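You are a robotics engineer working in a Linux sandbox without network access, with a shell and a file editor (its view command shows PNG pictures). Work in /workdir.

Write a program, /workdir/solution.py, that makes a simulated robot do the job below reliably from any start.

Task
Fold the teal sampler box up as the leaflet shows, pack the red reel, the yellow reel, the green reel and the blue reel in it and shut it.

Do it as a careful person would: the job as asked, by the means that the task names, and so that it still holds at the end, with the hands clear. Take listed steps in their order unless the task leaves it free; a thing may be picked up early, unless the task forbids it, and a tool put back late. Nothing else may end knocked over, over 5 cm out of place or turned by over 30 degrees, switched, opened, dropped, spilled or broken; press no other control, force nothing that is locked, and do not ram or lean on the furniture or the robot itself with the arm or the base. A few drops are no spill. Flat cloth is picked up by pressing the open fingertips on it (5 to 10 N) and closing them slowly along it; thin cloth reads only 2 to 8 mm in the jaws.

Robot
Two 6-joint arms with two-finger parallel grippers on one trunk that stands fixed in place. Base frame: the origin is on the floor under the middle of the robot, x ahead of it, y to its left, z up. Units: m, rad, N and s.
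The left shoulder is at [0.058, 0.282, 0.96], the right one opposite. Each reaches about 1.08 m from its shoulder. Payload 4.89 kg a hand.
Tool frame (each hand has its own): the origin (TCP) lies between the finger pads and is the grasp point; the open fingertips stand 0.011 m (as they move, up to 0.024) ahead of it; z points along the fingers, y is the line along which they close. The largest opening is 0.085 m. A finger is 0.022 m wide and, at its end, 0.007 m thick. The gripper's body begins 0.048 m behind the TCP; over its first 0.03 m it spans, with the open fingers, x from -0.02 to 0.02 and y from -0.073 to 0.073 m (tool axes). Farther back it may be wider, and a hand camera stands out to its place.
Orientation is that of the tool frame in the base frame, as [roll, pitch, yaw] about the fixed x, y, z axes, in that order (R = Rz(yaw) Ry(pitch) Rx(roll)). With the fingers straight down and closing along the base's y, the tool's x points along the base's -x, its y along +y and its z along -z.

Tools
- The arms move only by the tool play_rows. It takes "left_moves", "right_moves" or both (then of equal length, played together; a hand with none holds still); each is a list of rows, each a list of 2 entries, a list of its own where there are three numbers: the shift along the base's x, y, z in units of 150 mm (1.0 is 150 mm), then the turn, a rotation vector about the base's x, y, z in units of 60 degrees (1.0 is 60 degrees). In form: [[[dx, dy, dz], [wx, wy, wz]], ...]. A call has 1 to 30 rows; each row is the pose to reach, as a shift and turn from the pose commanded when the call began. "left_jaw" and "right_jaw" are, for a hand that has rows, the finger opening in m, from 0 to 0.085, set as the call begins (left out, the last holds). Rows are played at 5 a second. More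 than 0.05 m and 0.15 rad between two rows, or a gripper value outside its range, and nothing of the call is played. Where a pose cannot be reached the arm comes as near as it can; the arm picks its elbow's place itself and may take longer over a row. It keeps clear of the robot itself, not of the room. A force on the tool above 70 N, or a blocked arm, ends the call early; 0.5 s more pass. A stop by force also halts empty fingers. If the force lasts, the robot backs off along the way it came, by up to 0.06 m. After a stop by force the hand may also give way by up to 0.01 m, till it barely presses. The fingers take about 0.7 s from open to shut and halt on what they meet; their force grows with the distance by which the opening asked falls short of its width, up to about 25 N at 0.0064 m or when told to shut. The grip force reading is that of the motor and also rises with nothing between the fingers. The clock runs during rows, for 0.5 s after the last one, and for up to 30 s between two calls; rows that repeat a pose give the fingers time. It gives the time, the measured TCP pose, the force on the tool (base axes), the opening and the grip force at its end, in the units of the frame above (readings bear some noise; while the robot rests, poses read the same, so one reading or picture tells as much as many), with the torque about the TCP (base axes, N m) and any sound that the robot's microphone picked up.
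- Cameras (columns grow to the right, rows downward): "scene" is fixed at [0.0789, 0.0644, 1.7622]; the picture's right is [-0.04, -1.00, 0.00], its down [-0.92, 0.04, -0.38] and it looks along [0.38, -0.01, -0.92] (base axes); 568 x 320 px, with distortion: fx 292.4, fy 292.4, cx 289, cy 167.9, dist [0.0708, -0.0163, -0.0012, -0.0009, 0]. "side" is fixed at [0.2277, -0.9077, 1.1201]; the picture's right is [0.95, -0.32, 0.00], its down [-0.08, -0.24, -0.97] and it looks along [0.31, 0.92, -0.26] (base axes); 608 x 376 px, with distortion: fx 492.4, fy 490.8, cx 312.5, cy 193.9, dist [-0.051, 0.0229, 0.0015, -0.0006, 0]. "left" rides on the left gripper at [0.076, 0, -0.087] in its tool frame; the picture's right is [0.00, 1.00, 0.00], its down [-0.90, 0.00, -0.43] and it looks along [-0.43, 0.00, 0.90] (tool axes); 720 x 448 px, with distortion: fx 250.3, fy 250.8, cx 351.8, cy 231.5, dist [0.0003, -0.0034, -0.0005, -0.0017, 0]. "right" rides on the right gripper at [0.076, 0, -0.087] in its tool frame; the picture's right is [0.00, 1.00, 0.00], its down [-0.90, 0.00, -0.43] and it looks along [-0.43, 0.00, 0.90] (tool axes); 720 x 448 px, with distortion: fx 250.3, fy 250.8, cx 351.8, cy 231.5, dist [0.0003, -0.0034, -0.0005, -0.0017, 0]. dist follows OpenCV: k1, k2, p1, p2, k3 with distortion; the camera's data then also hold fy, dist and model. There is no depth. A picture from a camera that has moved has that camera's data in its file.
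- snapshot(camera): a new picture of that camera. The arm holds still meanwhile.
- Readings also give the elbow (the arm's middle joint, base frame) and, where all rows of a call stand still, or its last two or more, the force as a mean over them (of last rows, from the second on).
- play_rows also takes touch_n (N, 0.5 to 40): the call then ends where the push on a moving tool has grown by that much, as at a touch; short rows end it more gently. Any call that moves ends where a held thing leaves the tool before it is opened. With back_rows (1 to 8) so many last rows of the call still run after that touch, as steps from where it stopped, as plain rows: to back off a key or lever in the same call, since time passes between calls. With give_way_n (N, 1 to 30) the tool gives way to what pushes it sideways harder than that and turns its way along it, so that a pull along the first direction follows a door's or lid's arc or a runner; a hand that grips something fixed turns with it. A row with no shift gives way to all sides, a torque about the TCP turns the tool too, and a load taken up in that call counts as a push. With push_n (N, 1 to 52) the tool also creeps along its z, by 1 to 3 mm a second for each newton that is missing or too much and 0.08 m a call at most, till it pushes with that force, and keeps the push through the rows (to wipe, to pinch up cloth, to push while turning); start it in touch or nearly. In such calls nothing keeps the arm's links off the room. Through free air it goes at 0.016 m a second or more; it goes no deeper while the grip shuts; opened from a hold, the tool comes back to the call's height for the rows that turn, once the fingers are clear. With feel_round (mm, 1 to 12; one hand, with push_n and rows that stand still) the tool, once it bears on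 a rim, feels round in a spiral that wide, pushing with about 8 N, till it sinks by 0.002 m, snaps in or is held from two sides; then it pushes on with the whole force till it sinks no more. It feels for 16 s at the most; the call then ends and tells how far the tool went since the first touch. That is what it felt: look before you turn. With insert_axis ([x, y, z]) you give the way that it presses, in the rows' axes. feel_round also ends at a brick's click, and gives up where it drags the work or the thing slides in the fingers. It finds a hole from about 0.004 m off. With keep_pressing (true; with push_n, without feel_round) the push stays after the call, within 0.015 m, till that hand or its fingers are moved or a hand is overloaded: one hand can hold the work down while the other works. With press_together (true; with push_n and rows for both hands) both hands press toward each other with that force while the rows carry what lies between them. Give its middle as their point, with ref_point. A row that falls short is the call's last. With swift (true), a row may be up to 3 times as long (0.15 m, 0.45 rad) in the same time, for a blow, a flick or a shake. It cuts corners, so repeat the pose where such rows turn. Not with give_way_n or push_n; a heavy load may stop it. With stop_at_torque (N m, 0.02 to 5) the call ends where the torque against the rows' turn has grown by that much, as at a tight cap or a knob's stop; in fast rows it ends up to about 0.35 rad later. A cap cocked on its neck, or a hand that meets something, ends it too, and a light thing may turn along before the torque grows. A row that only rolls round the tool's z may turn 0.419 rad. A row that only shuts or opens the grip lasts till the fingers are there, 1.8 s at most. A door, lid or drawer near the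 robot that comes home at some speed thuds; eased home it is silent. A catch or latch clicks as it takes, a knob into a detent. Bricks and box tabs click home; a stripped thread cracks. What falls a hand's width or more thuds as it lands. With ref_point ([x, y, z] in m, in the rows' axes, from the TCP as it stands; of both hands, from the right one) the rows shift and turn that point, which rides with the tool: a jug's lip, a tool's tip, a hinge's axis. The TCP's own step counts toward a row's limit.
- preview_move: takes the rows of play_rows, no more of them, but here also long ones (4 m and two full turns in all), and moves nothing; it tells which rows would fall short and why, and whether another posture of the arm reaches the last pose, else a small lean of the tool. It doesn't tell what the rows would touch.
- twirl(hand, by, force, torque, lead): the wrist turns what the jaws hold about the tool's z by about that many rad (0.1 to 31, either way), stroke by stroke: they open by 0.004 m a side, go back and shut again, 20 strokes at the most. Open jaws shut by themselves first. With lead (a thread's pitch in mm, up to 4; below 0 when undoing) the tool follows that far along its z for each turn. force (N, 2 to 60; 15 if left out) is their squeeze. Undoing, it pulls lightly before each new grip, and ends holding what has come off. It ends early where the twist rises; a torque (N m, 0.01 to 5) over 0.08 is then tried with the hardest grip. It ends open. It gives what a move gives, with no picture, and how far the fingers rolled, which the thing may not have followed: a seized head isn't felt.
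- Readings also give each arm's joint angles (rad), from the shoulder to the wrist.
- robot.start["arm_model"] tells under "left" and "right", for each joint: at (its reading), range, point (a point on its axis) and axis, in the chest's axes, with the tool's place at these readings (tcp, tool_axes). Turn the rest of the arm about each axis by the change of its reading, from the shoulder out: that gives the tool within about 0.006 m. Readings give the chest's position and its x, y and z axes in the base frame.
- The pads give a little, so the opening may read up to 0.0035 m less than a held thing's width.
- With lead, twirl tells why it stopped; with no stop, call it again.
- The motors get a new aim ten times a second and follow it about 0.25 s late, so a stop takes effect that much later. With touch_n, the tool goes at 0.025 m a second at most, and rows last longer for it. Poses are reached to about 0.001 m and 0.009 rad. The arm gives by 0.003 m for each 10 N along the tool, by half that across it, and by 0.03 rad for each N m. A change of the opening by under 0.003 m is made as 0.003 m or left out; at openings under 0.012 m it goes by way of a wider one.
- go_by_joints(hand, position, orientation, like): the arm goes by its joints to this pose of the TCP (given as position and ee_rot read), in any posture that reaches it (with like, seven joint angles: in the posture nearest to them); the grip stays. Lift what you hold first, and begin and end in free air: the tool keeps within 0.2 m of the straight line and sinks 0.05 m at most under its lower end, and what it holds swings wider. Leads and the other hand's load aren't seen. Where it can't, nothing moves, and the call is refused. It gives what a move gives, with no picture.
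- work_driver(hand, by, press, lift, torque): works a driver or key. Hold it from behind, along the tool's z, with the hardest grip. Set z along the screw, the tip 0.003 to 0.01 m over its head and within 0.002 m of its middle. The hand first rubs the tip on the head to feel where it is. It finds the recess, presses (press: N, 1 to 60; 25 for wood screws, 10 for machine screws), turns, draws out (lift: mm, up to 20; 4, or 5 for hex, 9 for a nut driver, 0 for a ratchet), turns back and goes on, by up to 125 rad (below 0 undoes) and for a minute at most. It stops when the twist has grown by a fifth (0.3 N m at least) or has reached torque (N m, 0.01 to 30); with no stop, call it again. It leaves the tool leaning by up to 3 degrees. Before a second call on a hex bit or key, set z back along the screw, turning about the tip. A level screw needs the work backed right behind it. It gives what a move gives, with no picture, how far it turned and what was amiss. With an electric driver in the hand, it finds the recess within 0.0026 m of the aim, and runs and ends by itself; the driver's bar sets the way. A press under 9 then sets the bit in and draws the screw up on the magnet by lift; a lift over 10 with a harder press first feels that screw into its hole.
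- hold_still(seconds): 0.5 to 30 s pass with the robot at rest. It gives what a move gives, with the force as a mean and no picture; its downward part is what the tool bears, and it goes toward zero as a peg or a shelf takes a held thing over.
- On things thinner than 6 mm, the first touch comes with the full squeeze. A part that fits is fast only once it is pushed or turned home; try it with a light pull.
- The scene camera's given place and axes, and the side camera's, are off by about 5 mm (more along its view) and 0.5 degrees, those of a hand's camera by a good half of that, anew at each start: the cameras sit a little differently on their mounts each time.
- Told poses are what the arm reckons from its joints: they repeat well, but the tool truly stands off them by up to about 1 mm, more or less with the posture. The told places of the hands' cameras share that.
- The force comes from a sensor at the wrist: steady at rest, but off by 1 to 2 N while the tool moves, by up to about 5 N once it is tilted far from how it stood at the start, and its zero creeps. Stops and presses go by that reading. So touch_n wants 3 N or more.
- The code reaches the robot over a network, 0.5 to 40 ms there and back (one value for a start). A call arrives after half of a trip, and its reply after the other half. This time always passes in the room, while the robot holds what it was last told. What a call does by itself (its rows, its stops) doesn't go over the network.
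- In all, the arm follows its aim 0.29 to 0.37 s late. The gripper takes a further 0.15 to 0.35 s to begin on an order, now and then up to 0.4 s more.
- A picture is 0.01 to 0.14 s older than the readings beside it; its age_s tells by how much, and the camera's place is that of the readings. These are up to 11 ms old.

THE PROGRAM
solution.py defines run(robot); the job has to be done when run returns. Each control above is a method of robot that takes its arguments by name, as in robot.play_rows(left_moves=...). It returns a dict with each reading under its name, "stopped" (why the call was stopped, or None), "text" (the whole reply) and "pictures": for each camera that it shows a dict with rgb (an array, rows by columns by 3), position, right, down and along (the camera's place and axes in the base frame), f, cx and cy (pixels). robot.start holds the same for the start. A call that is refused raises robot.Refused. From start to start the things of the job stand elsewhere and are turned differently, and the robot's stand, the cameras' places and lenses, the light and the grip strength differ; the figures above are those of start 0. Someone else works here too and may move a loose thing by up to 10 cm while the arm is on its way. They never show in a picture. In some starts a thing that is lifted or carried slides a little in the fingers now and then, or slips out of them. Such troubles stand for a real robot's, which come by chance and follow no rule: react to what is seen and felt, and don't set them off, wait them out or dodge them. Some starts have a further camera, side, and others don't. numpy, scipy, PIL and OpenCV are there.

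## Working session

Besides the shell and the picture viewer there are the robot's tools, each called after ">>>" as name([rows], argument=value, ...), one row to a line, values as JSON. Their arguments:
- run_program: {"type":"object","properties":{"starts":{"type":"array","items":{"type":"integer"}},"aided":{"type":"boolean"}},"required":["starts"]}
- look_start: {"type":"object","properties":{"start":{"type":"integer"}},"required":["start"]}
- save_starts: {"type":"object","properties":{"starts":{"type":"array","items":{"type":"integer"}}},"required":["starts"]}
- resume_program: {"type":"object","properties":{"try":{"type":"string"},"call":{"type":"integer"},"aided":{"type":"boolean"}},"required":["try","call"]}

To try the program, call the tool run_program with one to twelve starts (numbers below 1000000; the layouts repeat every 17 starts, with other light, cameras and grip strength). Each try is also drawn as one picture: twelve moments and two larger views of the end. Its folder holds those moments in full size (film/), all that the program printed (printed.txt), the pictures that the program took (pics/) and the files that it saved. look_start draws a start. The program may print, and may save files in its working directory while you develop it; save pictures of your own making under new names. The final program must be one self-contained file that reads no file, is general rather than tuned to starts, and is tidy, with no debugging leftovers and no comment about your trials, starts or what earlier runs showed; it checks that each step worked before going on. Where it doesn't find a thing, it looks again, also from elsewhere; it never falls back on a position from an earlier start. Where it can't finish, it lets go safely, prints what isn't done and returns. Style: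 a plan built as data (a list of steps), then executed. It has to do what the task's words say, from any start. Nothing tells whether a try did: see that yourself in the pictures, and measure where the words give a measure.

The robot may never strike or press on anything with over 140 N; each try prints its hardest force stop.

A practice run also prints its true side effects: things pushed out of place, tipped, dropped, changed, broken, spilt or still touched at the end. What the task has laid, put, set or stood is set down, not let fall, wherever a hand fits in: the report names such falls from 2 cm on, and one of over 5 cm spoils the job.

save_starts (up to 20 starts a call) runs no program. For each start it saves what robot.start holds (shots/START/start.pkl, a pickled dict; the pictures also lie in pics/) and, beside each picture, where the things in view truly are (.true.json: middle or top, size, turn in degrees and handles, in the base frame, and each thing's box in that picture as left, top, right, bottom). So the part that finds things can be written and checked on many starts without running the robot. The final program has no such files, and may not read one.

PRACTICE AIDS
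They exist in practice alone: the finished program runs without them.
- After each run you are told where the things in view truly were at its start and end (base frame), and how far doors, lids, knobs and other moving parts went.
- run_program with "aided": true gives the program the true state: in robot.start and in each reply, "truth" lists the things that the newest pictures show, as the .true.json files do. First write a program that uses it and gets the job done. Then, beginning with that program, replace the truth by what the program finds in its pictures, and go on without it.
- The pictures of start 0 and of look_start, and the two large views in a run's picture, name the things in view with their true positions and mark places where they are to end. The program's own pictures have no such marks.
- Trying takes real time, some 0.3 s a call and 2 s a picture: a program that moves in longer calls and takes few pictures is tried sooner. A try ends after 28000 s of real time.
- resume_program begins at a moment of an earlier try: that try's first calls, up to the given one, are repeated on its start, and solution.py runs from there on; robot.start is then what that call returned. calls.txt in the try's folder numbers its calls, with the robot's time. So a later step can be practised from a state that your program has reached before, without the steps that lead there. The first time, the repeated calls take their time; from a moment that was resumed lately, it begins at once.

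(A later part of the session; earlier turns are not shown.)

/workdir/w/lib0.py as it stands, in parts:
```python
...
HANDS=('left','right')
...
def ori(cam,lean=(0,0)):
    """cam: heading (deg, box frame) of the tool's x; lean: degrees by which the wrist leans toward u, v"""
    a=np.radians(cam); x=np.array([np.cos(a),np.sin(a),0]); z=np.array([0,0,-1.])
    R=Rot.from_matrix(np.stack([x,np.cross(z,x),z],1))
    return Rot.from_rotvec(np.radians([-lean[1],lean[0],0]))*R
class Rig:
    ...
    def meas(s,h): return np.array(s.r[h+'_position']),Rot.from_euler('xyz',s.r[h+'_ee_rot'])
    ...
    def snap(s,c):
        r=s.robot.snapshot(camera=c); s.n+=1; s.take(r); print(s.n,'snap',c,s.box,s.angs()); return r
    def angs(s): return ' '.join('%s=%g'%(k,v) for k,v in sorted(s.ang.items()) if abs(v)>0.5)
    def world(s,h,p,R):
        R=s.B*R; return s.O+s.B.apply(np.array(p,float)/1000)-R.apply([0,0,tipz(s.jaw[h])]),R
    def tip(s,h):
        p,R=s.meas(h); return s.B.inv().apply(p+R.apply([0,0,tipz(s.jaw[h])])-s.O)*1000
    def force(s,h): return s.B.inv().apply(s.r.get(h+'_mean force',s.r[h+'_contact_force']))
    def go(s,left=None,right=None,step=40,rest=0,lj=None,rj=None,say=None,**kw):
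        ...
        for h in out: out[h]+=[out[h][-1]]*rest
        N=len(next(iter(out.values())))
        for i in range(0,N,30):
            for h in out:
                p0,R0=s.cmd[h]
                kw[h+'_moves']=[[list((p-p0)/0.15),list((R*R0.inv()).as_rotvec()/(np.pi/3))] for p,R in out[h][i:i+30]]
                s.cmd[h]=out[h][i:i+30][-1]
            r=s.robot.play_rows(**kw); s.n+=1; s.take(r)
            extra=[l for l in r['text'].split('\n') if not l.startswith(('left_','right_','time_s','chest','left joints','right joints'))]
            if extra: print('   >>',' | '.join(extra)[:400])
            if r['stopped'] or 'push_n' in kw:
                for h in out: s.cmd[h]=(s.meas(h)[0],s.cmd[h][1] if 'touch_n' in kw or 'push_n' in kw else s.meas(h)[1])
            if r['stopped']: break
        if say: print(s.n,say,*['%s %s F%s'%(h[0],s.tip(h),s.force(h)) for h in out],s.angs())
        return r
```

```bash
cd /workdir
cat > w/e2.py <<'E'
def fixbox(g):
    c,y,_=g.box; g.O=np.array([c[0],c[1],0.745]); g.B=Rot.from_euler('z',y,degrees=True)
def mv(g,h,w,j=None,**k): return g.go(**{h:w,h[0]+'j':j},**k)
def cs(t): return np.cos(np.radians(t)),np.sin(np.radians(t))
def hold(g,h,u,v,jaw=0.06,lean=15):
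    s=1 if h=='right' else -1; R=ori(90-90*s,(lean*s,0)); z=3+11*cs(lean)[1]
    mv(g,h,[((u,v,80),R)],j=jaw,rest=2); mv(g,h,((u,v,z+4),R),step=20); mv(g,h,((u,v,z-9),R),step=3,rest=2,say='hold')
def up(g,h,w=80):
    p=g.tip(h); mv(g,h,((p[0],p[1],w),g.B.inv()*g.cmd[h][1]),step=20)
def side(g,h,wait):
    s=1 if h=='right' else -1; R=ori(90-90*s)
    P=lambda u,w:((s*u,0,w),R)
    def arc(t,r,dw=0): c,n=cs(t); return P(92.5+r*c+1.5*n,1.5+r*n-1.5*c+dw)
    mv(g,h,[P(142,80),P(142,6)],j=0,rest=1)
    mv(g,h,[P(141,-1),P(133.5,-1),P(133.5,-1)]+[arc(t,41,-.5) for t in range(5,46,5)],step=3,say='lift')
    mv(g,h,[P(135,34),P(143,20),P(141,3)],step=10,say='rest')
    mv(g,h,[P(133,3),arc(35,43,-15),arc(50,44,-15),arc(70,45,-14),arc(90,33),arc(110,35),arc(133,36)],step=5,rest=wait*5,say='over')
    mv(g,h,[arc(110,37),arc(90,38),P(110,42),P(110,80)],step=10,say='free')
def ear(g,h,e,top,wait=1):
    s=1 if h=='right' else -1; R=ori(90-90*s)
    def arc(t,r=36,w=27):
        c,n=cs(t); d=np.array([-n,c]); m=np.array([c,n])
        p=np.array([86,68.5])+r*d+1.5*m+np.array([11*np.clip(c*3,-1,1),7*np.clip(n*3,-1,1)])
        return ((s*p[0],e*p[1],w),R)
    mv(g,h,[((s*115,e*104,80),R),((s*115,e*104,27),R)],step=25)
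    mv(g,h,[arc(t) for t in range(0,91,15)],step=8,say='ear90')
    mv(g,h,[arc(t) for t in np.linspace(105,top,5)],step=8,rest=5*wait,say='ear')
    p=arc(top-25)[0]
    mv(g,h,[(p,R),((p[0]-s*5,p[1],80),R)],step=15,say='free')
def run(robot):
    g=Rig(robot)
    g.go(left=((-20,0,140),ori(180,(-15,0))),right=((142,0,120),ori(0)),lj=0.06,rj=0)
    g.snap('left')
    hold(g,'left',-20,0); side(g,'right',3)
    up(g,'left'); print(g.box); fixbox(g)
    g.go(left=((-142,0,80),ori(180)),right=((20,0,80),ori(0,(15,0))),lj=0,rj=0.06)
    hold(g,'right',20,0); side(g,'left',10)
    up(g,'right'); hold(g,'right',50,0,lean=15,jaw=0.05)
    print(g.box); g.snap('side')
    ear(g,'left',-1,160); ear(g,'left',1,170)
    g.snap('side')
    up(g,'right'); print(g.box); fixbox(g)
    g.go(left=((-50,0,80),ori(180,(-15,0))),right=((115,-104,80),ori(0)),lj=0.05,rj=0)
    hold(g,'left',-50,0,lean=15,jaw=0.05)
    ear(g,'right',-1,180); ear(g,'right',1,190)
    g.snap('side'); g.snap('scene')
E
cat w/lib0.py w/e2.py > solution.py
```

```text
(no output)
```

>>> run_program(starts=[0], aided=true)

```text
start 0: the program ran to its end; ended at 125 s after 52 calls; force stops 0; side effects: sampler is still touched; picture: runs/007_start0/film.png
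truly, at the start (base frame, m): teal sampler box middle [0.426, -0.114, 0.746], turned -88.0 degrees; red reel middle [0.243, -0.002, 0.761], turned 136.0 degrees; teal sampler box inside top [0.428, -0.114, 0.748], turned -88.0 degrees; yellow reel middle [0.314, 0.057, 0.761], turned -95.0 degrees; green reel middle [0.459, 0.056, 0.761], turned -83.0 degrees; blue reel middle [0.562, 0.034, 0.761], turned -47.0 degrees; show tray leaflet middle [0.803, 0.375, 0.884], turned -90.0 degrees; side rail middle [0.668, 0.26, 0.753], turned -90.0 degrees; side rail middle [0.62, 0.26, 0.753], turned -90.0 degrees; corner post middle [0.57, 0.285, 0.768], turned -90.0 degrees; corner post middle [0.57, 0.235, 0.768], turned -90.0 degrees; corner post middle [0.57, 0.335, 0.768], turned -90.0 degrees; light switch rocker middle [0.886, -0.25, 1.143], turned to 7.0 degrees (shut -7.0, open 7.0); corner post middle [0.57, 0.185, 0.768], turned -90.0 degrees; teal sampler box right lid wing middle [0.615, -0.203, 0.746], turned to 0.0 degrees (shut 90.0, open 0.0); end board middle [0.515, 0.11, 0.765], turned 0.0 degrees
truly, at the end (base frame, m): teal sampler box middle [0.427, -0.115, 0.746], turned -89.0 degrees; red reel middle [0.243, -0.002, 0.761], turned 136.0 degrees; teal sampler box inside top [0.429, -0.115, 0.748], turned -89.0 degrees; yellow reel middle [0.314, 0.057, 0.761], turned -95.0 degrees; green reel middle [0.459, 0.056, 0.761], turned -83.0 degrees; blue reel middle [0.562, 0.034, 0.761], turned -47.0 degrees; teal sampler box left side middle [0.425, -0.025, 0.767], turned to 68.0 degrees (shut 90.0, open 0.0); teal sampler box left back ear middle [0.494, -0.047, 0.777], turned to 88.7 degrees (shut 90.0, open 0.0); teal sampler box left front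 ear middle [0.353, -0.053, 0.778], turned to 81.1 degrees (shut 90.0, open 0.0); teal sampler box right back ear middle [0.496, -0.185, 0.779], turned to 93.2 degrees (shut 90.0, open 0.0); teal sampler box right side middle [0.43, -0.208, 0.766], turned to 58.5 degrees (shut 90.0, open 0.0); teal sampler box back wall middle [0.522, -0.112, 0.746], turned to 0.1 degrees (shut 90.0, open 0.0); teal sampler box front wall middle [0.333, -0.117, 0.747], turned to 0.0 degrees (shut 90.0, open 0.0); teal sampler box right front ear middle [0.361, -0.185, 0.781], turned to 90.4 degrees (shut 90.0, open 0.0); teal sampler box wall top middle [0.307, -0.118, 0.747], turned to -0.0 degrees (shut 90.0, open 0.0); teal sampler box inner wall middle [0.282, -0.119, 0.747], turned to -0.0 degrees (shut 90.0, open 0.0)
truly, parts that move: light switch rocker turns from -7 (shut) to 7 (open) degrees: 7 at the start, 7 to 7 on the way, 7 at the end; teal sampler box right lid wing turns from 90 (shut) to 0 (open) degrees: 0 at the start, 0 to 0 on the way, 0 at the end; teal sampler box right side turns from 90 (shut) to 0 (open) degrees: 0 at the start, 0 to 129.9 on the way, 58.5 at the end; teal sampler box right back ear turns from 90 (shut) to 0 (open) degrees: 0 at the start, 0 to 172 on the way, 93.2 at the end; teal sampler box left side turns from 90 (shut) to 0 (open) degrees: 0 at the start, 0 to 129.8 on the way, 68 at the end; teal sampler box right front ear turns from 90 (shut) to 0 (open) degrees: -0 at the start, -0 to 168.7 on the way, 90.4 at the end; teal sampler box front wall turns from 90 (shut) to 0 (open) degrees: -0 at the start, -0 to -0 on the way, 0 at the end; teal sampler box back wall turns from 90 (shut) to 0 (open) degrees: -0 at the start, -0 to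 0.1 on the way, 0.1 at the end
[-19.7   0.9   5.5] F[-3.  -1.7 19.5] 
7 lift r [126.1  -0.1  29.8] F[12.6 -1.7  4.3] rs=41.3
8 rest r [140.8  -0.2   3.2] F[ 0.9 -0.   0.8] rs=15.5
10 over r [70.6  0.3 29.2] F[4.7 0.3 1.4] rs=129.9
11 free r [109.6  -0.5  80.4] F[ 0.3 -0.8  0.3] rs=73.4
   >> stopped in row 3 (left hand): the held thing left the tool; the commanded pose is now the measured one
([0.426, -0.114, 0.746], -88.0, 0)
16 hold r [19.5  0.5  4.6] F[ 1.  -2.5 22.5] rs=73.4
18 lift l [-126.4    0.1   29.3] F[-12.2   1.1   4.5] ls=39.1 rs=73.4
19 rest l [-140.9   -0.4    2.8] F[0.  0.7 1. ] ls=14.2 rs=73.4
22 over l [-70.2  -0.1  28.6] F[-3.8  0.3  1. ] ls=129.8 rs=73.4
23 free l [-109.7   -0.4   79.8] F[-0.3  0.6 -0.2] ls=76.8 rs=73.4
   >> stopped in row 3 (right hand): the held thing left the tool; the commanded pose is now the measured one
27 hold r [49.4  0.4  5.1] F[-2.7 -2.4 23.8] ls=76.8 rs=73.4
([0.427, -0.115, 0.746], -89.0, 0)
28 snap side ([0.427, -0.115, 0.746], -89.0, 0) ls=76.8 rs=73.4
30 ear90 l [-49.6 -77.5  26.9] F[-0.6 -0.9 -0.6] lfe=97.1 ls=87.9 rs=73.4
31 ear l [-61.2 -42.5  26.9] F[ 0.6 -0.5  0.3] lfe=152.3 ls=68.5 rs=73.4
32 free l [-43.7 -51.7  79.5] F[ 0.4 -0.3 -0.5] lfe=81.2 ls=68 rs=73.4
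34 ear90 l [-49.9  77.   26.7] F[-0.   1.6  1. ] lbe=105.9 lfe=81.1 ls=86.7 rs=73.4
35 ear l [-66.8  36.7  26.4] F[0.8 0.4 0.5] lbe=165.8 lfe=81.1 ls=68 rs=73.4
36 free l [-48.2  46.6  79.8] F[ 0.   0.3 -0.2] lbe=88.8 lfe=81.1 ls=68 rs=73.4
37 snap side ([0.427, -0.115, 0.746], -89.0, 0) lbe=88.8 lfe=81.1 ls=68 rs=73.4
   >> stopped in row 3 (right hand): the held thing left the tool; the commanded pose is now the measured one
([0.427, -0.115, 0.746], -89.0, 0)
42 hold l [-49.6   0.4   5.4] F[-3.1 -2.7 22.3] lbe=88.7 lfe=81.1 ls=68 rs=73.4
44 ear90 r [ 49.8 -77.4  27.1] F[ 0.6 -1.   1.3] lbe=88.7 lfe=81.1 ls=68 rfe=98.7 rs=85.6
45 ear r [ 73.1 -32.9  27. ] F[-0.4 -0.1  1.1] lbe=88.7 lfe=81.1 ls=68 rfe=168.7 rs=63.1
46 free r [ 53.3 -44.   79.9] F[ 0.2 -0.2  0.6] lbe=88.7 lfe=81.1 ls=68 rfe=90.4 rs=63.1
48 ear90 r [49.9 77.1 26.9] F[0.6 0.5 1.3] lbe=88.7 lfe=81.1 ls=68 rbe=101.6 rfe=90.4 rs=86.1
49 ear r [79.3 28.7 27.4] F[-1.2  1.7  0.9] lbe=88.7 lfe=81.1 ls=68 rbe=172 rfe=90.4 rs=55.1
50 free r [59.  39.7 80.3] F[ 0.5 -0.3 -0.1] lbe=88.7 lfe=81.1 ls=68 rbe=93.3 rfe=90.4 rs=58.5
51 snap side ([0.427, -0.115, 0.746], -89.0, 0) lbe=88.7 lfe=81.1 ls=68 rbe=93.2 rfe=90.4 rs=58.5
52 snap scene ([0.427, -0.115, 0.746], -89.0, 0) lbe=88.7 lfe=81.1 ls=68 rbe=93.2 rfe=90.4 rs=58.5
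```

```bash
cd /workdir; CROP=130,110,450,320 python3 w/show.py last 2 600
```

```text
runs/007_start0 5
```

View /workdir/w/a.png

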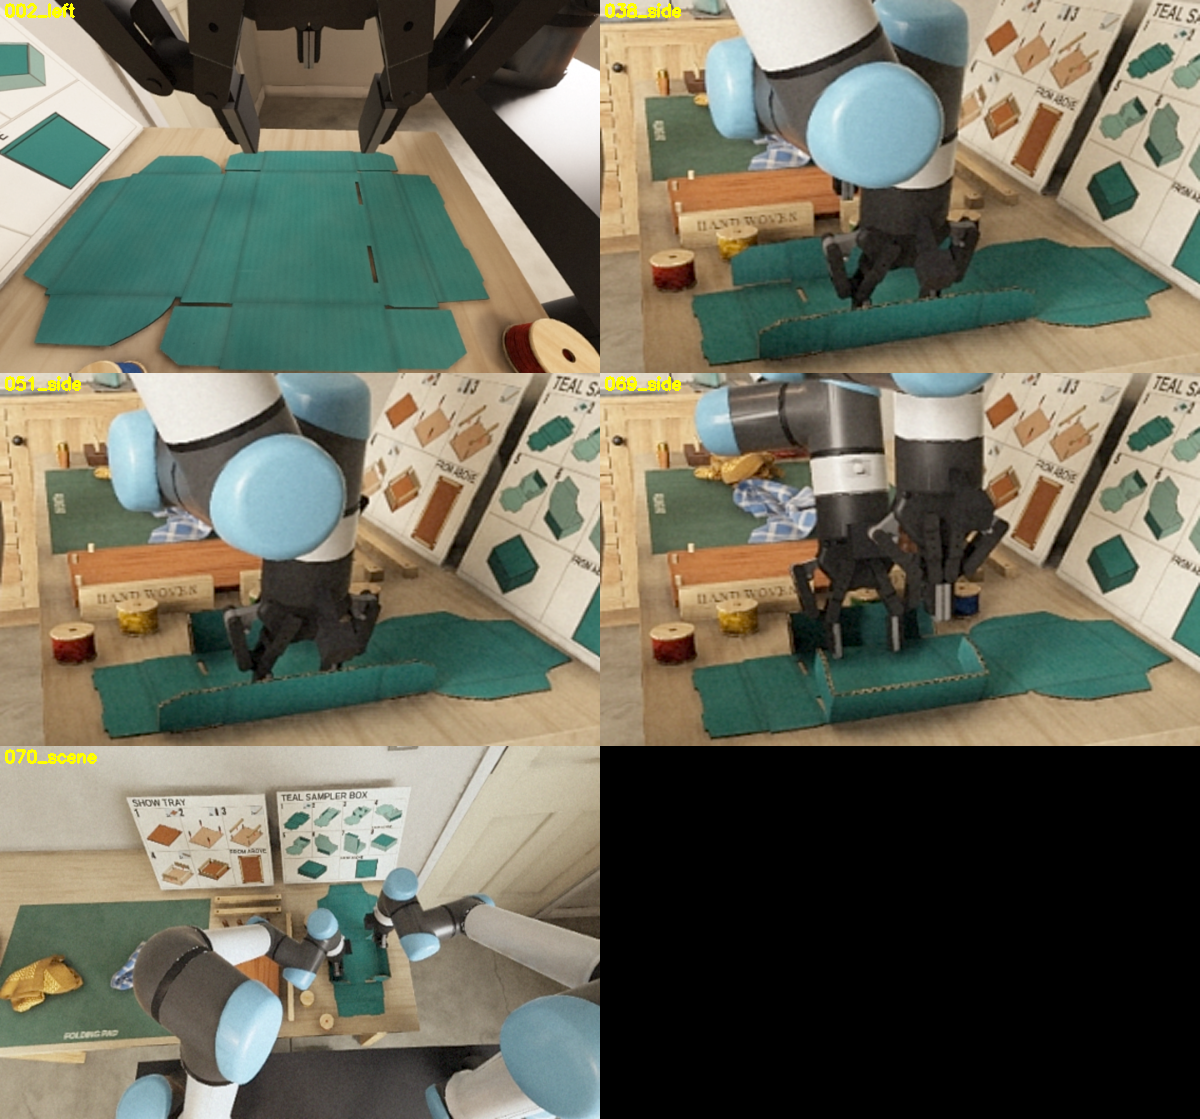

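```bash
cd /workdir; sed -n '1,/^def run/p' w/e2.py | head -n -1 >> w/lib0.py
python3 - <<'E'
s=open('/workdir/w/lib0.py').read()
s=s.replace("p=g.tip(h); mv(g,h,((p[0],p[1],w),g.B.inv()*g.cmd[h][1]),step=20)","p=g.tip(h); q=((p[0],p[1],w),g.B.inv()*g.cmd[h][1])\n    if mv(g,h,q,step=20)['stopped']: mv(g,h,q,step=20)")
open('/workdir/w/lib0.py','w').write(s)
E
cat > w/e3.py <<'E'
def run(robot):
    g=Rig(robot); g.jaw['left']=0.05
    g.snap('right'); fixbox(g)
    R=ori(0); L=ori(180)
    g.go(right=[((125,0,80),R),((125,0,20),R),((93,0,25),R),((115,0,25),R),((115,0,80),R)],step=20,say='side')
    P=lambda v,w:((0,-v,w),R)
    g.go(right=[((100,-150,80),R),P(178,80),P(178,6)])
    g.go(right=[P(177,-2)],step=3,rest=3,say='down')
    g.go(right=[P(169,-2)],step=2,rest=4,say='in')
    def arc(t,r): c,n=cs(t); return P(71.5+7+r*c+1.5*n,1.5+r*n-1.5*c-1)
    for t in (5,10,15,20,25,30): g.go(right=arc(t,90),step=3,rest=2,say='lift %d'%t)
    g.snap('side')
    g.go(right=[P(175,50)],step=5,rest=2,say='off')
    print(g.box)
E
cat w/lib0.py w/e3.py > solution.py
```

```text
(no output)
```

>>> resume_program(try="007_start0", call=52, aided=true)

```text
start 0: the program ran to its end; ended at 146 s after 13 calls; force stops 2, the hardest at 70 N; side effects: sampler is still touched; picture: runs/008_start0/film.png
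truly, at the start (base frame, m): teal sampler box middle [0.426, -0.114, 0.746], turned -88.0 degrees; red reel middle [0.243, -0.002, 0.761], turned 136.0 degrees; teal sampler box inside top [0.428, -0.114, 0.748], turned -88.0 degrees; yellow reel middle [0.314, 0.057, 0.761], turned -95.0 degrees; green reel middle [0.459, 0.056, 0.761], turned -83.0 degrees; blue reel middle [0.562, 0.034, 0.761], turned -47.0 degrees; show tray leaflet middle [0.803, 0.375, 0.884], turned -90.0 degrees; side rail middle [0.668, 0.26, 0.753], turned -90.0 degrees; side rail middle [0.62, 0.26, 0.753], turned -90.0 degrees; corner post middle [0.57, 0.285, 0.768], turned -90.0 degrees; corner post middle [0.57, 0.235, 0.768], turned -90.0 degrees; corner post middle [0.57, 0.335, 0.768], turned -90.0 degrees; light switch rocker middle [0.886, -0.25, 1.143], turned to 7.0 degrees (shut -7.0, open 7.0); corner post middle [0.57, 0.185, 0.768], turned -90.0 degrees; teal sampler box right lid wing middle [0.615, -0.203, 0.746], turned to 0.0 degrees (shut 90.0, open 0.0); end board middle [0.515, 0.11, 0.765], turned 0.0 degrees
truly, at the end (base frame, m): teal sampler box middle [0.429, -0.115, 0.746], turned -89.0 degrees; red reel middle [0.243, -0.002, 0.761], turned 136.0 degrees; teal sampler box inside top [0.43, -0.115, 0.748], turned -89.0 degrees; yellow reel middle [0.314, 0.057, 0.761], turned -95.0 degrees; green reel middle [0.459, 0.056, 0.761], turned -83.0 degrees; blue reel middle [0.562, 0.034, 0.761], turned -47.0 degrees; teal sampler box left side middle [0.426, -0.025, 0.768], turned to 68.0 degrees (shut 90.0, open 0.0); teal sampler box left back ear middle [0.496, -0.047, 0.777], turned to 88.7 degrees (shut 90.0, open 0.0); teal sampler box left front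 ear middle [0.355, -0.053, 0.778], turned to 81.0 degrees (shut 90.0, open 0.0); teal sampler box inner wall middle [0.283, -0.118, 0.747], turned to -0.0 degrees (shut 90.0, open 0.0); teal sampler box wall top middle [0.309, -0.118, 0.747], turned to -0.0 degrees (shut 90.0, open 0.0); teal sampler box front wall middle [0.335, -0.117, 0.747], turned to 0.4 degrees (shut 90.0, open 0.0); teal sampler box back wall middle [0.523, -0.112, 0.746], turned to 0.0 degrees (shut 90.0, open 0.0); teal sampler box right front ear middle [0.362, -0.177, 0.776], turned to 90.4 degrees (shut 90.0, open 0.0); teal sampler box right back ear middle [0.497, -0.176, 0.775], turned to 93.0 degrees (shut 90.0, open 0.0); teal sampler box right side middle [0.431, -0.203, 0.768], turned to 73.8 degrees (shut 90.0, open 0.0)
truly, parts that move: light switch rocker turns from -7 (shut) to 7 (open) degrees: 7 at the start, 7 to 7 on the way, 7 at the end; teal sampler box right lid wing turns from 90 (shut) to 0 (open) degrees: 0 at the start, 0 to 0 on the way, 0 at the end; teal sampler box right side turns from 90 (shut) to 0 (open) degrees: 0 at the start, 0 to 129.9 on the way, 73.8 at the end; teal sampler box right back ear turns from 90 (shut) to 0 (open) degrees: 0 at the start, 0 to 172 on the way, 93 at the end; teal sampler box left side turns from 90 (shut) to 0 (open) degrees: 0 at the start, 0 to 129.8 on the way, 68 at the end; teal sampler box right front ear turns from 90 (shut) to 0 (open) degrees: -0 at the start, -0 to 168.7 on the way, 90.4 at the end; teal sampler box front wall turns from 90 (shut) to 0 (open) degrees: -0 at the start, -0 to 0.4 on the way, 0.4 at the end; teal sampler box back wall turns from 90 (shut) to 0 (open) degrees: -0 at the start, -0 to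 0.1 on the way, 0 at the end
1 snap right ([0.427, -0.115, 0.746], -89.0, 0) lbe=88.7 lfe=81.1 ls=68 rbe=93.2 rfe=90.4 rs=58.5
2 side r [115.   -0.9  79.3] F[-0.1  0.4 -0.1] lbe=88.7 lfe=81.1 ls=68 rbe=93.1 rfe=90.4 rs=73.8
   >> stops so far: 1, the hardest at 70 N | stopped in row 5 (right hand): the force on the tool passed its limit at 70 N (the readings are from after the stop); the commanded pose is now the measured one
4 down r [   0.3 -177.2    0.1] F[ 2.1 -3.4 14.6] lbe=88.7 lfe=81 ls=68 rbe=93.1 rfe=90.4 rs=73.8
   >> stops so far: 2, the hardest at 70 N | stopped in row 6 (right hand): the force on the tool passed its limit at 70 N (the readings are from after the stop); the commanded pose is now the measured one
5 in r [  -0.5 -171.3   -0.1] F[ 0.5 -0.2  1.8] lbe=88.7 lfe=81 ls=68 rbe=93 rfe=90.4 rs=73.8
   >> stops so far: 2, the hardest at 70 N
6 lift 5 r [   0.6 -168.3    6.8] F[-0.5  0.3  0.1] lbe=88.7 lfe=81 ls=68 rbe=93 rfe=90.4 rs=73.8
   >> stops so far: 2, the hardest at 70 N
7 lift 10 r [   0.5 -167.1   14.5] F[ 0.4 -0.1  0.7] lbe=88.7 lfe=81 ls=68 rbe=93 rfe=90.4 rs=73.8
   >> stops so far: 2, the hardest at 70 N
8 lift 15 r [   0.4 -166.    22.1] F[0.3 0.6 0.6] lbe=88.7 lfe=81 ls=68 rbe=93 rfe=90.4 rs=73.8
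   >> stops so far: 2, the hardest at 70 N
9 lift 20 r [   0.7 -163.5   29.6] F[ 0.3 -0.2  0.4] lbe=88.7 lfe=81 ls=68 rbe=93 rfe=90.4 rs=73.8
   >> stops so far: 2, the hardest at 70 N
10 lift 25 r [   0.6 -161.5   37. ] F[ 0.9 -0.5  0.1] lbe=88.7 lfe=81 ls=68 rbe=93 rfe=90.4 rs=73.8
   >> stops so far: 2, the hardest at 70 N
11 lift 30 r [   0.4 -156.9   44.2] F[-0.3  0.4  0. ] lbe=88.7 lfe=81 ls=68 rbe=93 rfe=90.4 rs=73.8
12 snap side ([0.429, -0.115, 0.746], -89.0, 0) lbe=88.7 lfe=81 ls=68 rbe=93 rfe=90.4 rs=73.8
   >> stops so far: 2, the hardest at 70 N
13 off r [   0.  -174.8   50.3] F[0.2 0.7 0.5] lbe=88.7 lfe=81 ls=68 rbe=93 rfe=90.4 rs=73.8
([0.429, -0.115, 0.746], -89.0, 0)
```

```bash
cd /workdir; CROP=130,110,450,320 python3 w/show.py last 2 600
```

```text
runs/008_start0 3
```

```bash
cd /workdir; python3 - <<'E'
s=open('/workdir/w/lib0.py').read()
s=s.replace("""    def angs(s): return ' '.join('%s=%g'%(k,v) for k,v in sorted(s.ang.items()) if abs(v)>0.5)""",
"""    def angs(s):
        old=s.__dict__.setdefault('old',{}); o={k:v for k,v in sorted(s.ang.items()) if abs(v-old.get(k,0))>0.6}; old.update(o)
        b='' if s.box==s.__dict__.get('oldbox') else ' box %s %g t%g'%s.box; s.oldbox=s.box
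        return ' '.join('%s=%g'%kv for kv in o.items())+b""")
s=s.replace("print(s.n,'snap',c,s.box,s.angs())","print(s.n,'snap',c,s.angs())")
s=s.replace("'left joints','right joints'","'left joints','right joints','stops so far'").replace("' | '.join(extra)[:400]","' | '.join(e.split('; the commanded')[0] for e in extra)[:300]")
open('/workdir/w/lib0.py','w').write(s)
E
cat > w/e3.py <<'E'
def run(robot):
    g=Rig(robot); g.jaw['left']=0.05
    g.snap('right'); fixbox(g)
    R=ori(0); L=ori(180)
    g.go(right=[((125,0,80),R),((125,0,20),R),((93,0,25),R),((115,0,25),R),((115,0,80),R)],step=30,say='side')
    P=lambda v,w:((0,-v,w),R)
    g.go(right=[((100,-150,80),R),P(176,80),P(176,3)])
    g.snap('right')
    g.go(right=[P(176,-3)],step=1,touch_n=4,say='down')
    z=g.tip('right')[2]
    g.go(right=[P(172,z)],step=2,rest=2,say='in')
    g.go(right=[P(169,z)],step=2,rest=3,say='in')
    def arc(t,r): c,n=cs(t); return P(71.5+7+r*c+1.5*n,1.5+r*n-1.5*c-1)
    for t in (5,10,15,20,25,30): g.go(right=arc(t,90),step=3,rest=2,say='lift %d'%t)
    g.snap('side')
    g.go(right=[P(175,50)],step=5,rest=2,say='off')
E
cat w/lib0.py w/e3.py > solution.py
```

```text
(no output)
```

>>> resume_program(try="007_start0", call=52, aided=true)

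```text
start 0: the program ran to its end; ended at 147 s after 15 calls; force stops 0; side effects: sampler is still touched; picture: runs/009_start0/film.png
truly, at the start (base frame, m): teal sampler box middle [0.426, -0.114, 0.746], turned -88.0 degrees; red reel middle [0.243, -0.002, 0.761], turned 136.0 degrees; teal sampler box inside top [0.428, -0.114, 0.748], turned -88.0 degrees; yellow reel middle [0.314, 0.057, 0.761], turned -95.0 degrees; green reel middle [0.459, 0.056, 0.761], turned -83.0 degrees; blue reel middle [0.562, 0.034, 0.761], turned -47.0 degrees; show tray leaflet middle [0.803, 0.375, 0.884], turned -90.0 degrees; side rail middle [0.668, 0.26, 0.753], turned -90.0 degrees; side rail middle [0.62, 0.26, 0.753], turned -90.0 degrees; corner post middle [0.57, 0.285, 0.768], turned -90.0 degrees; corner post middle [0.57, 0.235, 0.768], turned -90.0 degrees; corner post middle [0.57, 0.335, 0.768], turned -90.0 degrees; light switch rocker middle [0.886, -0.25, 1.143], turned to 7.0 degrees (shut -7.0, open 7.0); corner post middle [0.57, 0.185, 0.768], turned -90.0 degrees; teal sampler box right lid wing middle [0.615, -0.203, 0.746], turned to 0.0 degrees (shut 90.0, open 0.0); end board middle [0.515, 0.11, 0.765], turned 0.0 degrees
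truly, at the end (base frame, m): teal sampler box middle [0.43, -0.115, 0.746], turned -88.0 degrees; red reel middle [0.243, -0.002, 0.761], turned 136.0 degrees; teal sampler box inside top [0.432, -0.115, 0.748], turned -88.0 degrees; yellow reel middle [0.314, 0.057, 0.761], turned -95.0 degrees; green reel middle [0.459, 0.056, 0.761], turned -83.0 degrees; blue reel middle [0.562, 0.034, 0.761], turned -47.0 degrees; teal sampler box left side middle [0.428, -0.025, 0.768], turned to 68.0 degrees (shut 90.0, open 0.0); teal sampler box left front ear middle [0.356, -0.053, 0.778], turned to 81.0 degrees (shut 90.0, open 0.0); teal sampler box left back ear middle [0.497, -0.046, 0.777], turned to 88.7 degrees (shut 90.0, open 0.0); teal sampler box inner wall middle [0.285, -0.119, 0.747], turned to 1.1 degrees (shut 90.0, open 0.0); teal sampler box wall top middle [0.31, -0.118, 0.747], turned to 1.0 degrees (shut 90.0, open 0.0); teal sampler box front wall middle [0.336, -0.117, 0.747], turned to 0.0 degrees (shut 90.0, open 0.0); teal sampler box back wall middle [0.525, -0.112, 0.746], turned to 0.0 degrees (shut 90.0, open 0.0); teal sampler box right front ear middle [0.364, -0.177, 0.776], turned to 90.4 degrees (shut 90.0, open 0.0); teal sampler box right back ear middle [0.499, -0.176, 0.775], turned to 93.0 degrees (shut 90.0, open 0.0); teal sampler box right side middle [0.433, -0.202, 0.768], turned to 73.8 degrees (shut 90.0, open 0.0)
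truly, parts that move: light switch rocker turns from -7 (shut) to 7 (open) degrees: 7 at the start, 7 to 7 on the way, 7 at the end; teal sampler box right lid wing turns from 90 (shut) to 0 (open) degrees: 0 at the start, 0 to 0 on the way, 0 at the end; teal sampler box left side turns from 90 (shut) to 0 (open) degrees: 68 at the start, 68 to 68 on the way, 68 at the end; teal sampler box left back ear turns from 90 (shut) to 0 (open) degrees: 88.7 at the start, 88.7 to 88.7 on the way, 88.7 at the end; teal sampler box left front ear turns from 90 (shut) to 0 (open) degrees: 81.1 at the start, 81 to 81.1 on the way, 81 at the end; teal sampler box right back ear turns from 90 (shut) to 0 (open) degrees: 93.2 at the start, 93 to 93.2 on the way, 93 at the end; teal sampler box right side turns from 90 (shut) to 0 (open) degrees: 58.5 at the start, 58.5 to 73.8 on the way, 73.8 at the end; teal sampler box back wall turns from 90 (shut) to 0 (open) degrees: 0.1 at the start, 0 to 0.1 on the way, 0 at the end
1 snap right lbe=88.7 lfe=81.1 ls=68 rbe=93.2 rfe=90.4 rs=58.5 box [0.427, -0.115, 0.746] -89 t0
2 side r [114.7  -1.2  79.2] F[0.2 0.1 0.6] rs=73.8
4 snap right 
   >> stopped in row 5 (right hand): the force on the tool changed by as much as was asked
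5 down r [   0.1 -176.2    0.1] F[0.  0.7 0.8] 
6 in r [   0.2 -172.6    0. ] F[ 0.2 -0.   0.7] 
7 in r [  -0.2 -169.6    0. ] F[ 0.4 -3.1 -0. ]  box [0.43, -0.115, 0.746] -88 t0
8 lift 5 r [  -0.  -168.8    6.1] F[ 0.8 -2.6  0. ] fw=2.7 iw=0.9 wt=1.2
9 lift 10 r [   0.5 -167.6   14.1] F[ 0.6 -1.8 -0.8] fw=5.8 iw=2.5 wt=3 box [0.431, -0.115, 0.746] -88 t0
10 lift 15 r [  -0.1 -166.6   21.8] F[ 0.8  0.1 -0.6] fw=0 iw=1.1 wt=1 box [0.43, -0.115, 0.746] -88 t0
11 lift 20 r [  -0.1 -163.7   29.4] F[ 0.6 -0.2 -0.2] 
12 lift 25 r [   0.1 -160.7   36.8] F[ 0.6 -0.6  0.4] 
13 lift 30 r [  -0.7 -157.8   43.9] F[0.2 0.3 0.5] 
14 snap side 
15 off r [   0.1 -174.6   49.5] F[0.6 0.7 0.9]
```

```bash
cd /workdir; CROP=130,110,450,320 python3 w/show.py last 2 600
```

```text
runs/009_start0 4
```

```bash
cd /workdir; cat > w/e3.py <<'E'
def run(robot):
    g=Rig(robot); g.jaw['left']=0.05
    g.snap('right'); fixbox(g); print(g.tip('left'),g.force('left'),g.r['left_opening'])
    R=ori(0); L=ori(180,(-15,0))
    P=lambda v,w:((0,-v,w),R)
    g.go(right=[((125,0,80),R),((125,0,20),R),((93,0,25),R),((115,0,25),R),((115,0,80),R),((100,-150,80),R),P(176,80),P(176,3)],step=40,say='side')
    up(g,'left',25)
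    g.go(left=((-10,10,25),L),lj=0,rest=3); g.go(left=((-10,10,9),L)); r=g.go(left=((-10,10,9),L),rest=8,push_n=25,keep_pressing=True,say='push')
    g.snap('right')
    g.go(right=[P(176,-3)],step=1,touch_n=4,say='down')
    z=g.tip('right')[2]
    for v in (172,170,168): g.go(right=[P(v,z)],step=2,rest=2,say='in'); print(g.tip('left'),g.force('left'))
    def arc(t,r): c,n=cs(t); return P(71.5+7+r*c+1.5*n,1.5+r*n-1.5*c-1)
    for t in (5,10,15,20,25,30): g.go(right=arc(t,88),step=3,rest=2,say='lift %d'%t)
    g.go(right=[P(175,50)],step=5,rest=2,say='off')
E
cat w/lib0.py w/e3.py > solution.py
```

```text
(no output)
```

>>> resume_program(try="007_start0", call=52, aided=true)

```text
start 0: the program ran to its end; ended at 155 s after 19 calls; force stops 0; side effects: sampler is still touched; picture: runs/010_start0/film.png
truly, at the start (base frame, m): teal sampler box middle [0.426, -0.114, 0.746], turned -88.0 degrees; red reel middle [0.243, -0.002, 0.761], turned 136.0 degrees; teal sampler box inside top [0.428, -0.114, 0.748], turned -88.0 degrees; yellow reel middle [0.314, 0.057, 0.761], turned -95.0 degrees; green reel middle [0.459, 0.056, 0.761], turned -83.0 degrees; blue reel middle [0.562, 0.034, 0.761], turned -47.0 degrees; show tray leaflet middle [0.803, 0.375, 0.884], turned -90.0 degrees; side rail middle [0.668, 0.26, 0.753], turned -90.0 degrees; side rail middle [0.62, 0.26, 0.753], turned -90.0 degrees; corner post middle [0.57, 0.285, 0.768], turned -90.0 degrees; corner post middle [0.57, 0.235, 0.768], turned -90.0 degrees; corner post middle [0.57, 0.335, 0.768], turned -90.0 degrees; light switch rocker middle [0.886, -0.25, 1.143], turned to 7.0 degrees (shut -7.0, open 7.0); corner post middle [0.57, 0.185, 0.768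], turned -90.0 degrees; teal sampler box right lid wing middle [0.615, -0.203, 0.746], turned to 0.0 degrees (shut 90.0, open 0.0); end board middle [0.515, 0.11, 0.765], turned 0.0 degrees
truly, at the end (base frame, m): teal sampler box middle [0.429, -0.117, 0.746], turned -89.0 degrees; red reel middle [0.243, -0.002, 0.761], turned 136.0 degrees; teal sampler box inside top [0.431, -0.117, 0.748], turned -89.0 degrees; yellow reel middle [0.314, 0.057, 0.761], turned -95.0 degrees; green reel middle [0.459, 0.056, 0.761], turned -83.0 degrees; blue reel middle [0.562, 0.034, 0.761], turned -47.0 degrees; teal sampler box left side middle [0.427, -0.027, 0.767], turned to 68.0 degrees (shut 90.0, open 0.0); teal sampler box left back ear middle [0.496, -0.049, 0.777], turned to 88.7 degrees (shut 90.0, open 0.0); teal sampler box inner wall middle [0.284, -0.121, 0.747], turned to -0.7 degrees (shut 90.0, open 0.0); teal sampler box back wall middle [0.524, -0.115, 0.746], turned to 0.1 degrees (shut 90.0, open 0.0); teal sampler box wall top middle [0.309, -0.12, 0.747], turned to -0.6 degrees (shut 90.0, open 0.0); teal sampler box left front ear middle [0.355, -0.055, 0.778], turned to 81.0 degrees (shut 90.0, open 0.0); teal sampler box right back ear middle [0.498, -0.179, 0.775], turned to 93.0 degrees (shut 90.0, open 0.0); teal sampler box right side middle [0.432, -0.205, 0.768], turned to 73.7 degrees (shut 90.0, open 0.0); teal sampler box front wall middle [0.335, -0.12, 0.747], turned to 0.7 degrees (shut 90.0, open 0.0); teal sampler box right front ear middle [0.363, -0.179, 0.776], turned to 90.4 degrees (shut 90.0, open 0.0)
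truly, parts that move: light switch rocker turns from -7 (shut) to 7 (open) degrees: 7 at the start, 7 to 7 on the way, 7 at the end; teal sampler box right lid wing turns from 90 (shut) to 0 (open) degrees: 0 at the start, 0 to 0 on the way, 0 at the end; teal sampler box left side turns from 90 (shut) to 0 (open) degrees: 68 at the start, 68 to 68 on the way, 68 at the end; teal sampler box left back ear turns from 90 (shut) to 0 (open) degrees: 88.7 at the start, 88.7 to 88.7 on the way, 88.7 at the end; teal sampler box left front ear turns from 90 (shut) to 0 (open) degrees: 81.1 at the start, 81 to 81.1 on the way, 81 at the end; teal sampler box right back ear turns from 90 (shut) to 0 (open) degrees: 93.2 at the start, 93 to 93.2 on the way, 93 at the end; teal sampler box right side turns from 90 (shut) to 0 (open) degrees: 58.5 at the start, 58.5 to 73.8 on the way, 73.7 at the end; teal sampler box back wall turns from 90 (shut) to 0 (open) degrees: 0.1 at the start, 0.1 to 0.1 on the way, 0.1 at the end
1 snap right lbe=88.7 lfe=81.1 ls=68 rbe=93.2 rfe=90.4 rs=58.5 box [0.427, -0.115, 0.746] -89 t0
[-49.5   0.4   5.7] [ 0.3 -1.9 21.5] 0.0517
2 side r [   0.  -177.1    2.6] F[ 0.2 -0.2  0.4] rs=73.8
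   >> stopped in row 1 (left hand): the held thing left the tool
7 push l [-7.8 11.   5.6] F[-6.8 -2.1 19.9]  box [0.428, -0.116, 0.746] -89 t0
8 snap right 
   >> stopped in row 5 (right hand): the force on the tool changed by as much as was asked
9 down r [  -0.5 -176.9    0.1] F[ 0.1 -0.1  0.9] 
10 in r [   0.4 -172.2    0.4] F[0.8 0.  0.5] 
[-7.6 11.   5.6] [-7.8 -1.7 23.9]
11 in r [   0.4 -171.3    0.2] F[ 0.7 -4.5  1.7] 
[-7.5 11.1  5.7] [-6.4 -1.7 23.4]
12 in r [   0.7 -170.7    0.1] F[ 0.6 -7.9  2.4]  box [0.428, -0.117, 0.746] -89 t0
[-7.2 11.3  5.7] [-5.8 -1.4 23.4]
13 lift 5 r [   1.1 -169.5    5.5] F[ 1.6 -8.7  0.1] fw=1.5 iw=1.8 wt=1.9 box [0.429, -0.117, 0.746] -89 t0
14 lift 10 r [   0.8 -168.3   13.4] F[ 1.5 -7.9  0.8] fw=3.8 iw=4.4 wt=4.8
15 lift 15 r [   0.9 -166.6   20.8] F[ 2.7 -7.3  1.1] fw=6.5 iw=6.3 wt=6.9
16 lift 20 r [   0.9 -163.9   28.9] F[ 0.8 -6.9  1.1] fw=9.6 iw=8.2 wt=9.1
17 lift 25 r [   0.9 -161.2   35.6] F[ 0.  -5.7  1.3] fw=12.4 iw=9.8 wt=10.9
18 lift 30 r [   0.  -155.6   42.8] F[ 0.7 -1.2  0.8] fw=0.7 iw=-0.7 wt=-0.6
19 off r [   0.7 -175.1   49.3] F[ 0.1 -0.2  0.8]
```

```bash
cd /workdir; cat > w/e3.py <<'E'
def run(robot):
    g=Rig(robot); g.jaw['left']=0.05
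    g.snap('right'); fixbox(g)
    R=ori(0); L=ori(180,(-15,0)); L0=ori(180)
    P=lambda v,w,R=R:((5,-v,w),R)
    g.go(right=[((125,0,80),R),((125,0,20),R),((93,0,25),R),((115,0,25),R),((115,0,80),R),((100,-150,80),R),P(176,80),P(176,3)],step=40,say='side')
    up(g,'left',25)
    g.go(left=((-25,10,25),L),lj=0,rest=3); g.go(left=((-25,10,9),L)); g.go(left=((-25,10,-6),L),step=2,rest=2,say='push')
    g.snap('right')
    g.go(right=[P(176,-3)],step=1,touch_n=4,say='down')
    z=g.tip('right')[2]
    g.go(right=[P(168,z)],step=3,rest=2,say='in')
    def arc(t,r): c,n=cs(t); return P(120+6.5+r*c+1.5*n,1.5+r*n-1.5*c-.5)
    for t in (15,30,45,60): g.go(right=[arc(t-10,41),arc(t-5,41),arc(t,41)],step=4,say='lift %d'%t)
    g.go(right=[arc(50,42),arc(40,43),arc(30,44),arc(25,50),P(176,8),P(175,3)],step=5,say='off')
    def arc2(a,b,dw=7): 
        c,n=cs(a); c2,n2=cs(a+b); return P(71.5+6.5+48*c+45*c2+1.5*n2,1.5+48*n+45*n2-dw)
    for a,b in ((0,25),(5,40),(12,50),(20,55),(35,55),(60,40),(90,15)): g.go(right=arc2(a,b),step=6,rest=2,say='up %d %d'%(a,b))
    g.snap('side')
    g.go(right=[P(160,80)],step=15,rest=2,say='off')
E
cat w/lib0.py w/e3.py > solution.py
```

```text
(no output)
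```

>>> resume_program(try="007_start0", call=52, aided=true)

```text
start 0: the program ran to its end; ended at 164 s after 24 calls; force stops 0; side effects: sampler is still touched; picture: runs/011_start0/film.png
truly, at the start (base frame, m): teal sampler box middle [0.426, -0.114, 0.746], turned -88.0 degrees; red reel middle [0.243, -0.002, 0.761], turned 136.0 degrees; teal sampler box inside top [0.428, -0.114, 0.748], turned -88.0 degrees; yellow reel middle [0.314, 0.057, 0.761], turned -95.0 degrees; green reel middle [0.459, 0.056, 0.761], turned -83.0 degrees; blue reel middle [0.562, 0.034, 0.761], turned -47.0 degrees; show tray leaflet middle [0.803, 0.375, 0.884], turned -90.0 degrees; side rail middle [0.668, 0.26, 0.753], turned -90.0 degrees; side rail middle [0.62, 0.26, 0.753], turned -90.0 degrees; corner post middle [0.57, 0.285, 0.768], turned -90.0 degrees; corner post middle [0.57, 0.235, 0.768], turned -90.0 degrees; corner post middle [0.57, 0.335, 0.768], turned -90.0 degrees; light switch rocker middle [0.886, -0.25, 1.143], turned to 7.0 degrees (shut -7.0, open 7.0); corner post middle [0.57, 0.185, 0.768], turned -90.0 degrees; teal sampler box right lid wing middle [0.615, -0.203, 0.746], turned to 0.0 degrees (shut 90.0, open 0.0); end board middle [0.515, 0.11, 0.765], turned 0.0 degrees
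truly, at the end (base frame, m): teal sampler box middle [0.433, -0.114, 0.746], turned -88.0 degrees; red reel middle [0.243, -0.002, 0.761], turned 136.0 degrees; teal sampler box inside top [0.434, -0.114, 0.748], turned -88.0 degrees; yellow reel middle [0.314, 0.057, 0.761], turned -95.0 degrees; green reel middle [0.459, 0.056, 0.761], turned -83.0 degrees; blue reel middle [0.562, 0.034, 0.761], turned -47.0 degrees; teal sampler box left side middle [0.43, -0.024, 0.768], turned to 68.0 degrees (shut 90.0, open 0.0); teal sampler box left back ear middle [0.499, -0.046, 0.777], turned to 88.6 degrees (shut 90.0, open 0.0); teal sampler box left front ear middle [0.358, -0.053, 0.778], turned to 81.0 degrees (shut 90.0, open 0.0); teal sampler box back wall middle [0.527, -0.111, 0.746], turned to 0.0 degrees (shut 90.0, open 0.0); teal sampler box inner wall middle [0.287, -0.119, 0.747], turned to 0.9 degrees (shut 90.0, open 0.0); teal sampler box front wall middle [0.339, -0.117, 0.746], turned to -0.0 degrees (shut 90.0, open 0.0); teal sampler box wall top middle [0.313, -0.118, 0.747], turned to 0.8 degrees (shut 90.0, open 0.0); teal sampler box right back ear middle [0.502, -0.176, 0.775], turned to 93.0 degrees (shut 90.0, open 0.0); teal sampler box right front ear middle [0.367, -0.177, 0.776], turned to 90.3 degrees (shut 90.0, open 0.0); teal sampler box right side middle [0.436, -0.202, 0.768], turned to 73.7 degrees (shut 90.0, open 0.0)
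truly, parts that move: light switch rocker turns from -7 (shut) to 7 (open) degrees: 7 at the start, 7 to 7 on the way, 7 at the end; teal sampler box right lid wing turns from 90 (shut) to 0 (open) degrees: 0 at the start, 0 to 0 on the way, 0 at the end; teal sampler box left side turns from 90 (shut) to 0 (open) degrees: 68 at the start, 68 to 68 on the way, 68 at the end; teal sampler box left back ear turns from 90 (shut) to 0 (open) degrees: 88.7 at the start, 88.6 to 88.7 on the way, 88.6 at the end; teal sampler box left front ear turns from 90 (shut) to 0 (open) degrees: 81.1 at the start, 81 to 81.1 on the way, 81 at the end; teal sampler box right back ear turns from 90 (shut) to 0 (open) degrees: 93.2 at the start, 93 to 93.2 on the way, 93 at the end; teal sampler box right side turns from 90 (shut) to 0 (open) degrees: 58.5 at the start, 58.5 to 73.8 on the way, 73.7 at the end; teal sampler box back wall turns from 90 (shut) to 0 (open) degrees: 0.1 at the start, 0 to 0.1 on the way, 0 at the end
1 snap right lbe=88.7 lfe=81.1 ls=68 rbe=93.2 rfe=90.4 rs=58.5 box [0.427, -0.115, 0.746] -89 t0
2 side r [   5.4 -177.1    2.5] F[-0.  -0.2  0.1] rs=73.8
   >> stopped in row 1 (left hand): the held thing left the tool
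7 push l [-25.   10.4   5.2] F[-3.4 -6.  26.5] 
8 snap right 
   >> stopped in row 6 (right hand): the force on the tool changed by as much as was asked
9 down r [   5.  -176.6    0. ] F[-0.1  0.1  0.3] 
10 in r [   5.5 -168.4   -0.1] F[ 1.1 -2.  -0.1]  box [0.431, -0.115, 0.746] -88 t0
11 lift 15 r [   6.  -166.8    9.9] F[ 0.9 -2.2  0. ] fw=4.2 iw=1.7 wt=2.1 box [0.432, -0.115, 0.746] -88 t0
12 lift 30 r [   5.8 -163.2   19.9] F[ 0.3 -0.1 -0.3] fw=-0 iw=1 wt=0.8 box [0.433, -0.114, 0.746] -88 t0
13 lift 45 r [   5.3 -157.    28.3] F[ 0.4 -0.3  0. ] 
14 lift 60 r [   6.1 -148.5   35.4] F[ 0.5 -0.6  0. ] 
15 off r [   5.9 -175.     2.3] F[0.1 0.2 0.4] 
16 up 0 25 r [   6.  -167.7   13. ] F[ 0.1 -0.2  0.3] 
17 up 5 40 r [   5.9 -158.5   30.6] F[ 0.8 -0.5  0. ] 
18 up 12 50 r [   5.7 -147.2   44.1] F[-0.  -0.8 -0.1] 
19 up 20 55 r [   6.  -136.1   53.9] F[ 0.2 -0.5 -0.1] 
20 up 35 55 r [   6.2 -119.4   66.8] F[ 0.4 -1.   0.7] 
21 up 60 40 r [  5.4 -95.5  79.8] F[ 0.4 -0.8  0.4] 
22 up 90 15 r [  6.  -67.8  85.2] F[ 0.4 -1.   0.5] 
23 snap side 
24 off r [   5.8 -160.    79.5] F[-0.3  0.1  0.1]
```

```bash
cd /workdir; python3 - <<'E'
s=open('/workdir/w/lib0.py').read()
s=s.replace("for h in out: s.cmd[h]=(s.meas(h)[0]","for h in (HANDS if r['stopped'] else out): s.cmd[h]=(s.meas(h)[0]")
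open('/workdir/w/lib0.py','w').write(s)
s=open('/workdir/w/e3.py').read()
s=s.replace("    z=g.tip('right')[2]\n","    z=g.tip('right')[2]; print('holder',g.tip('left'),g.force('left')); g.go(left=((-25,10,-6),L),step=3,rest=2,say='push')\n")
open('/workdir/w/e3.py','w').write(s)
E
cat w/lib0.py w/e3.py > solution.py
```

```text
(no output)
```

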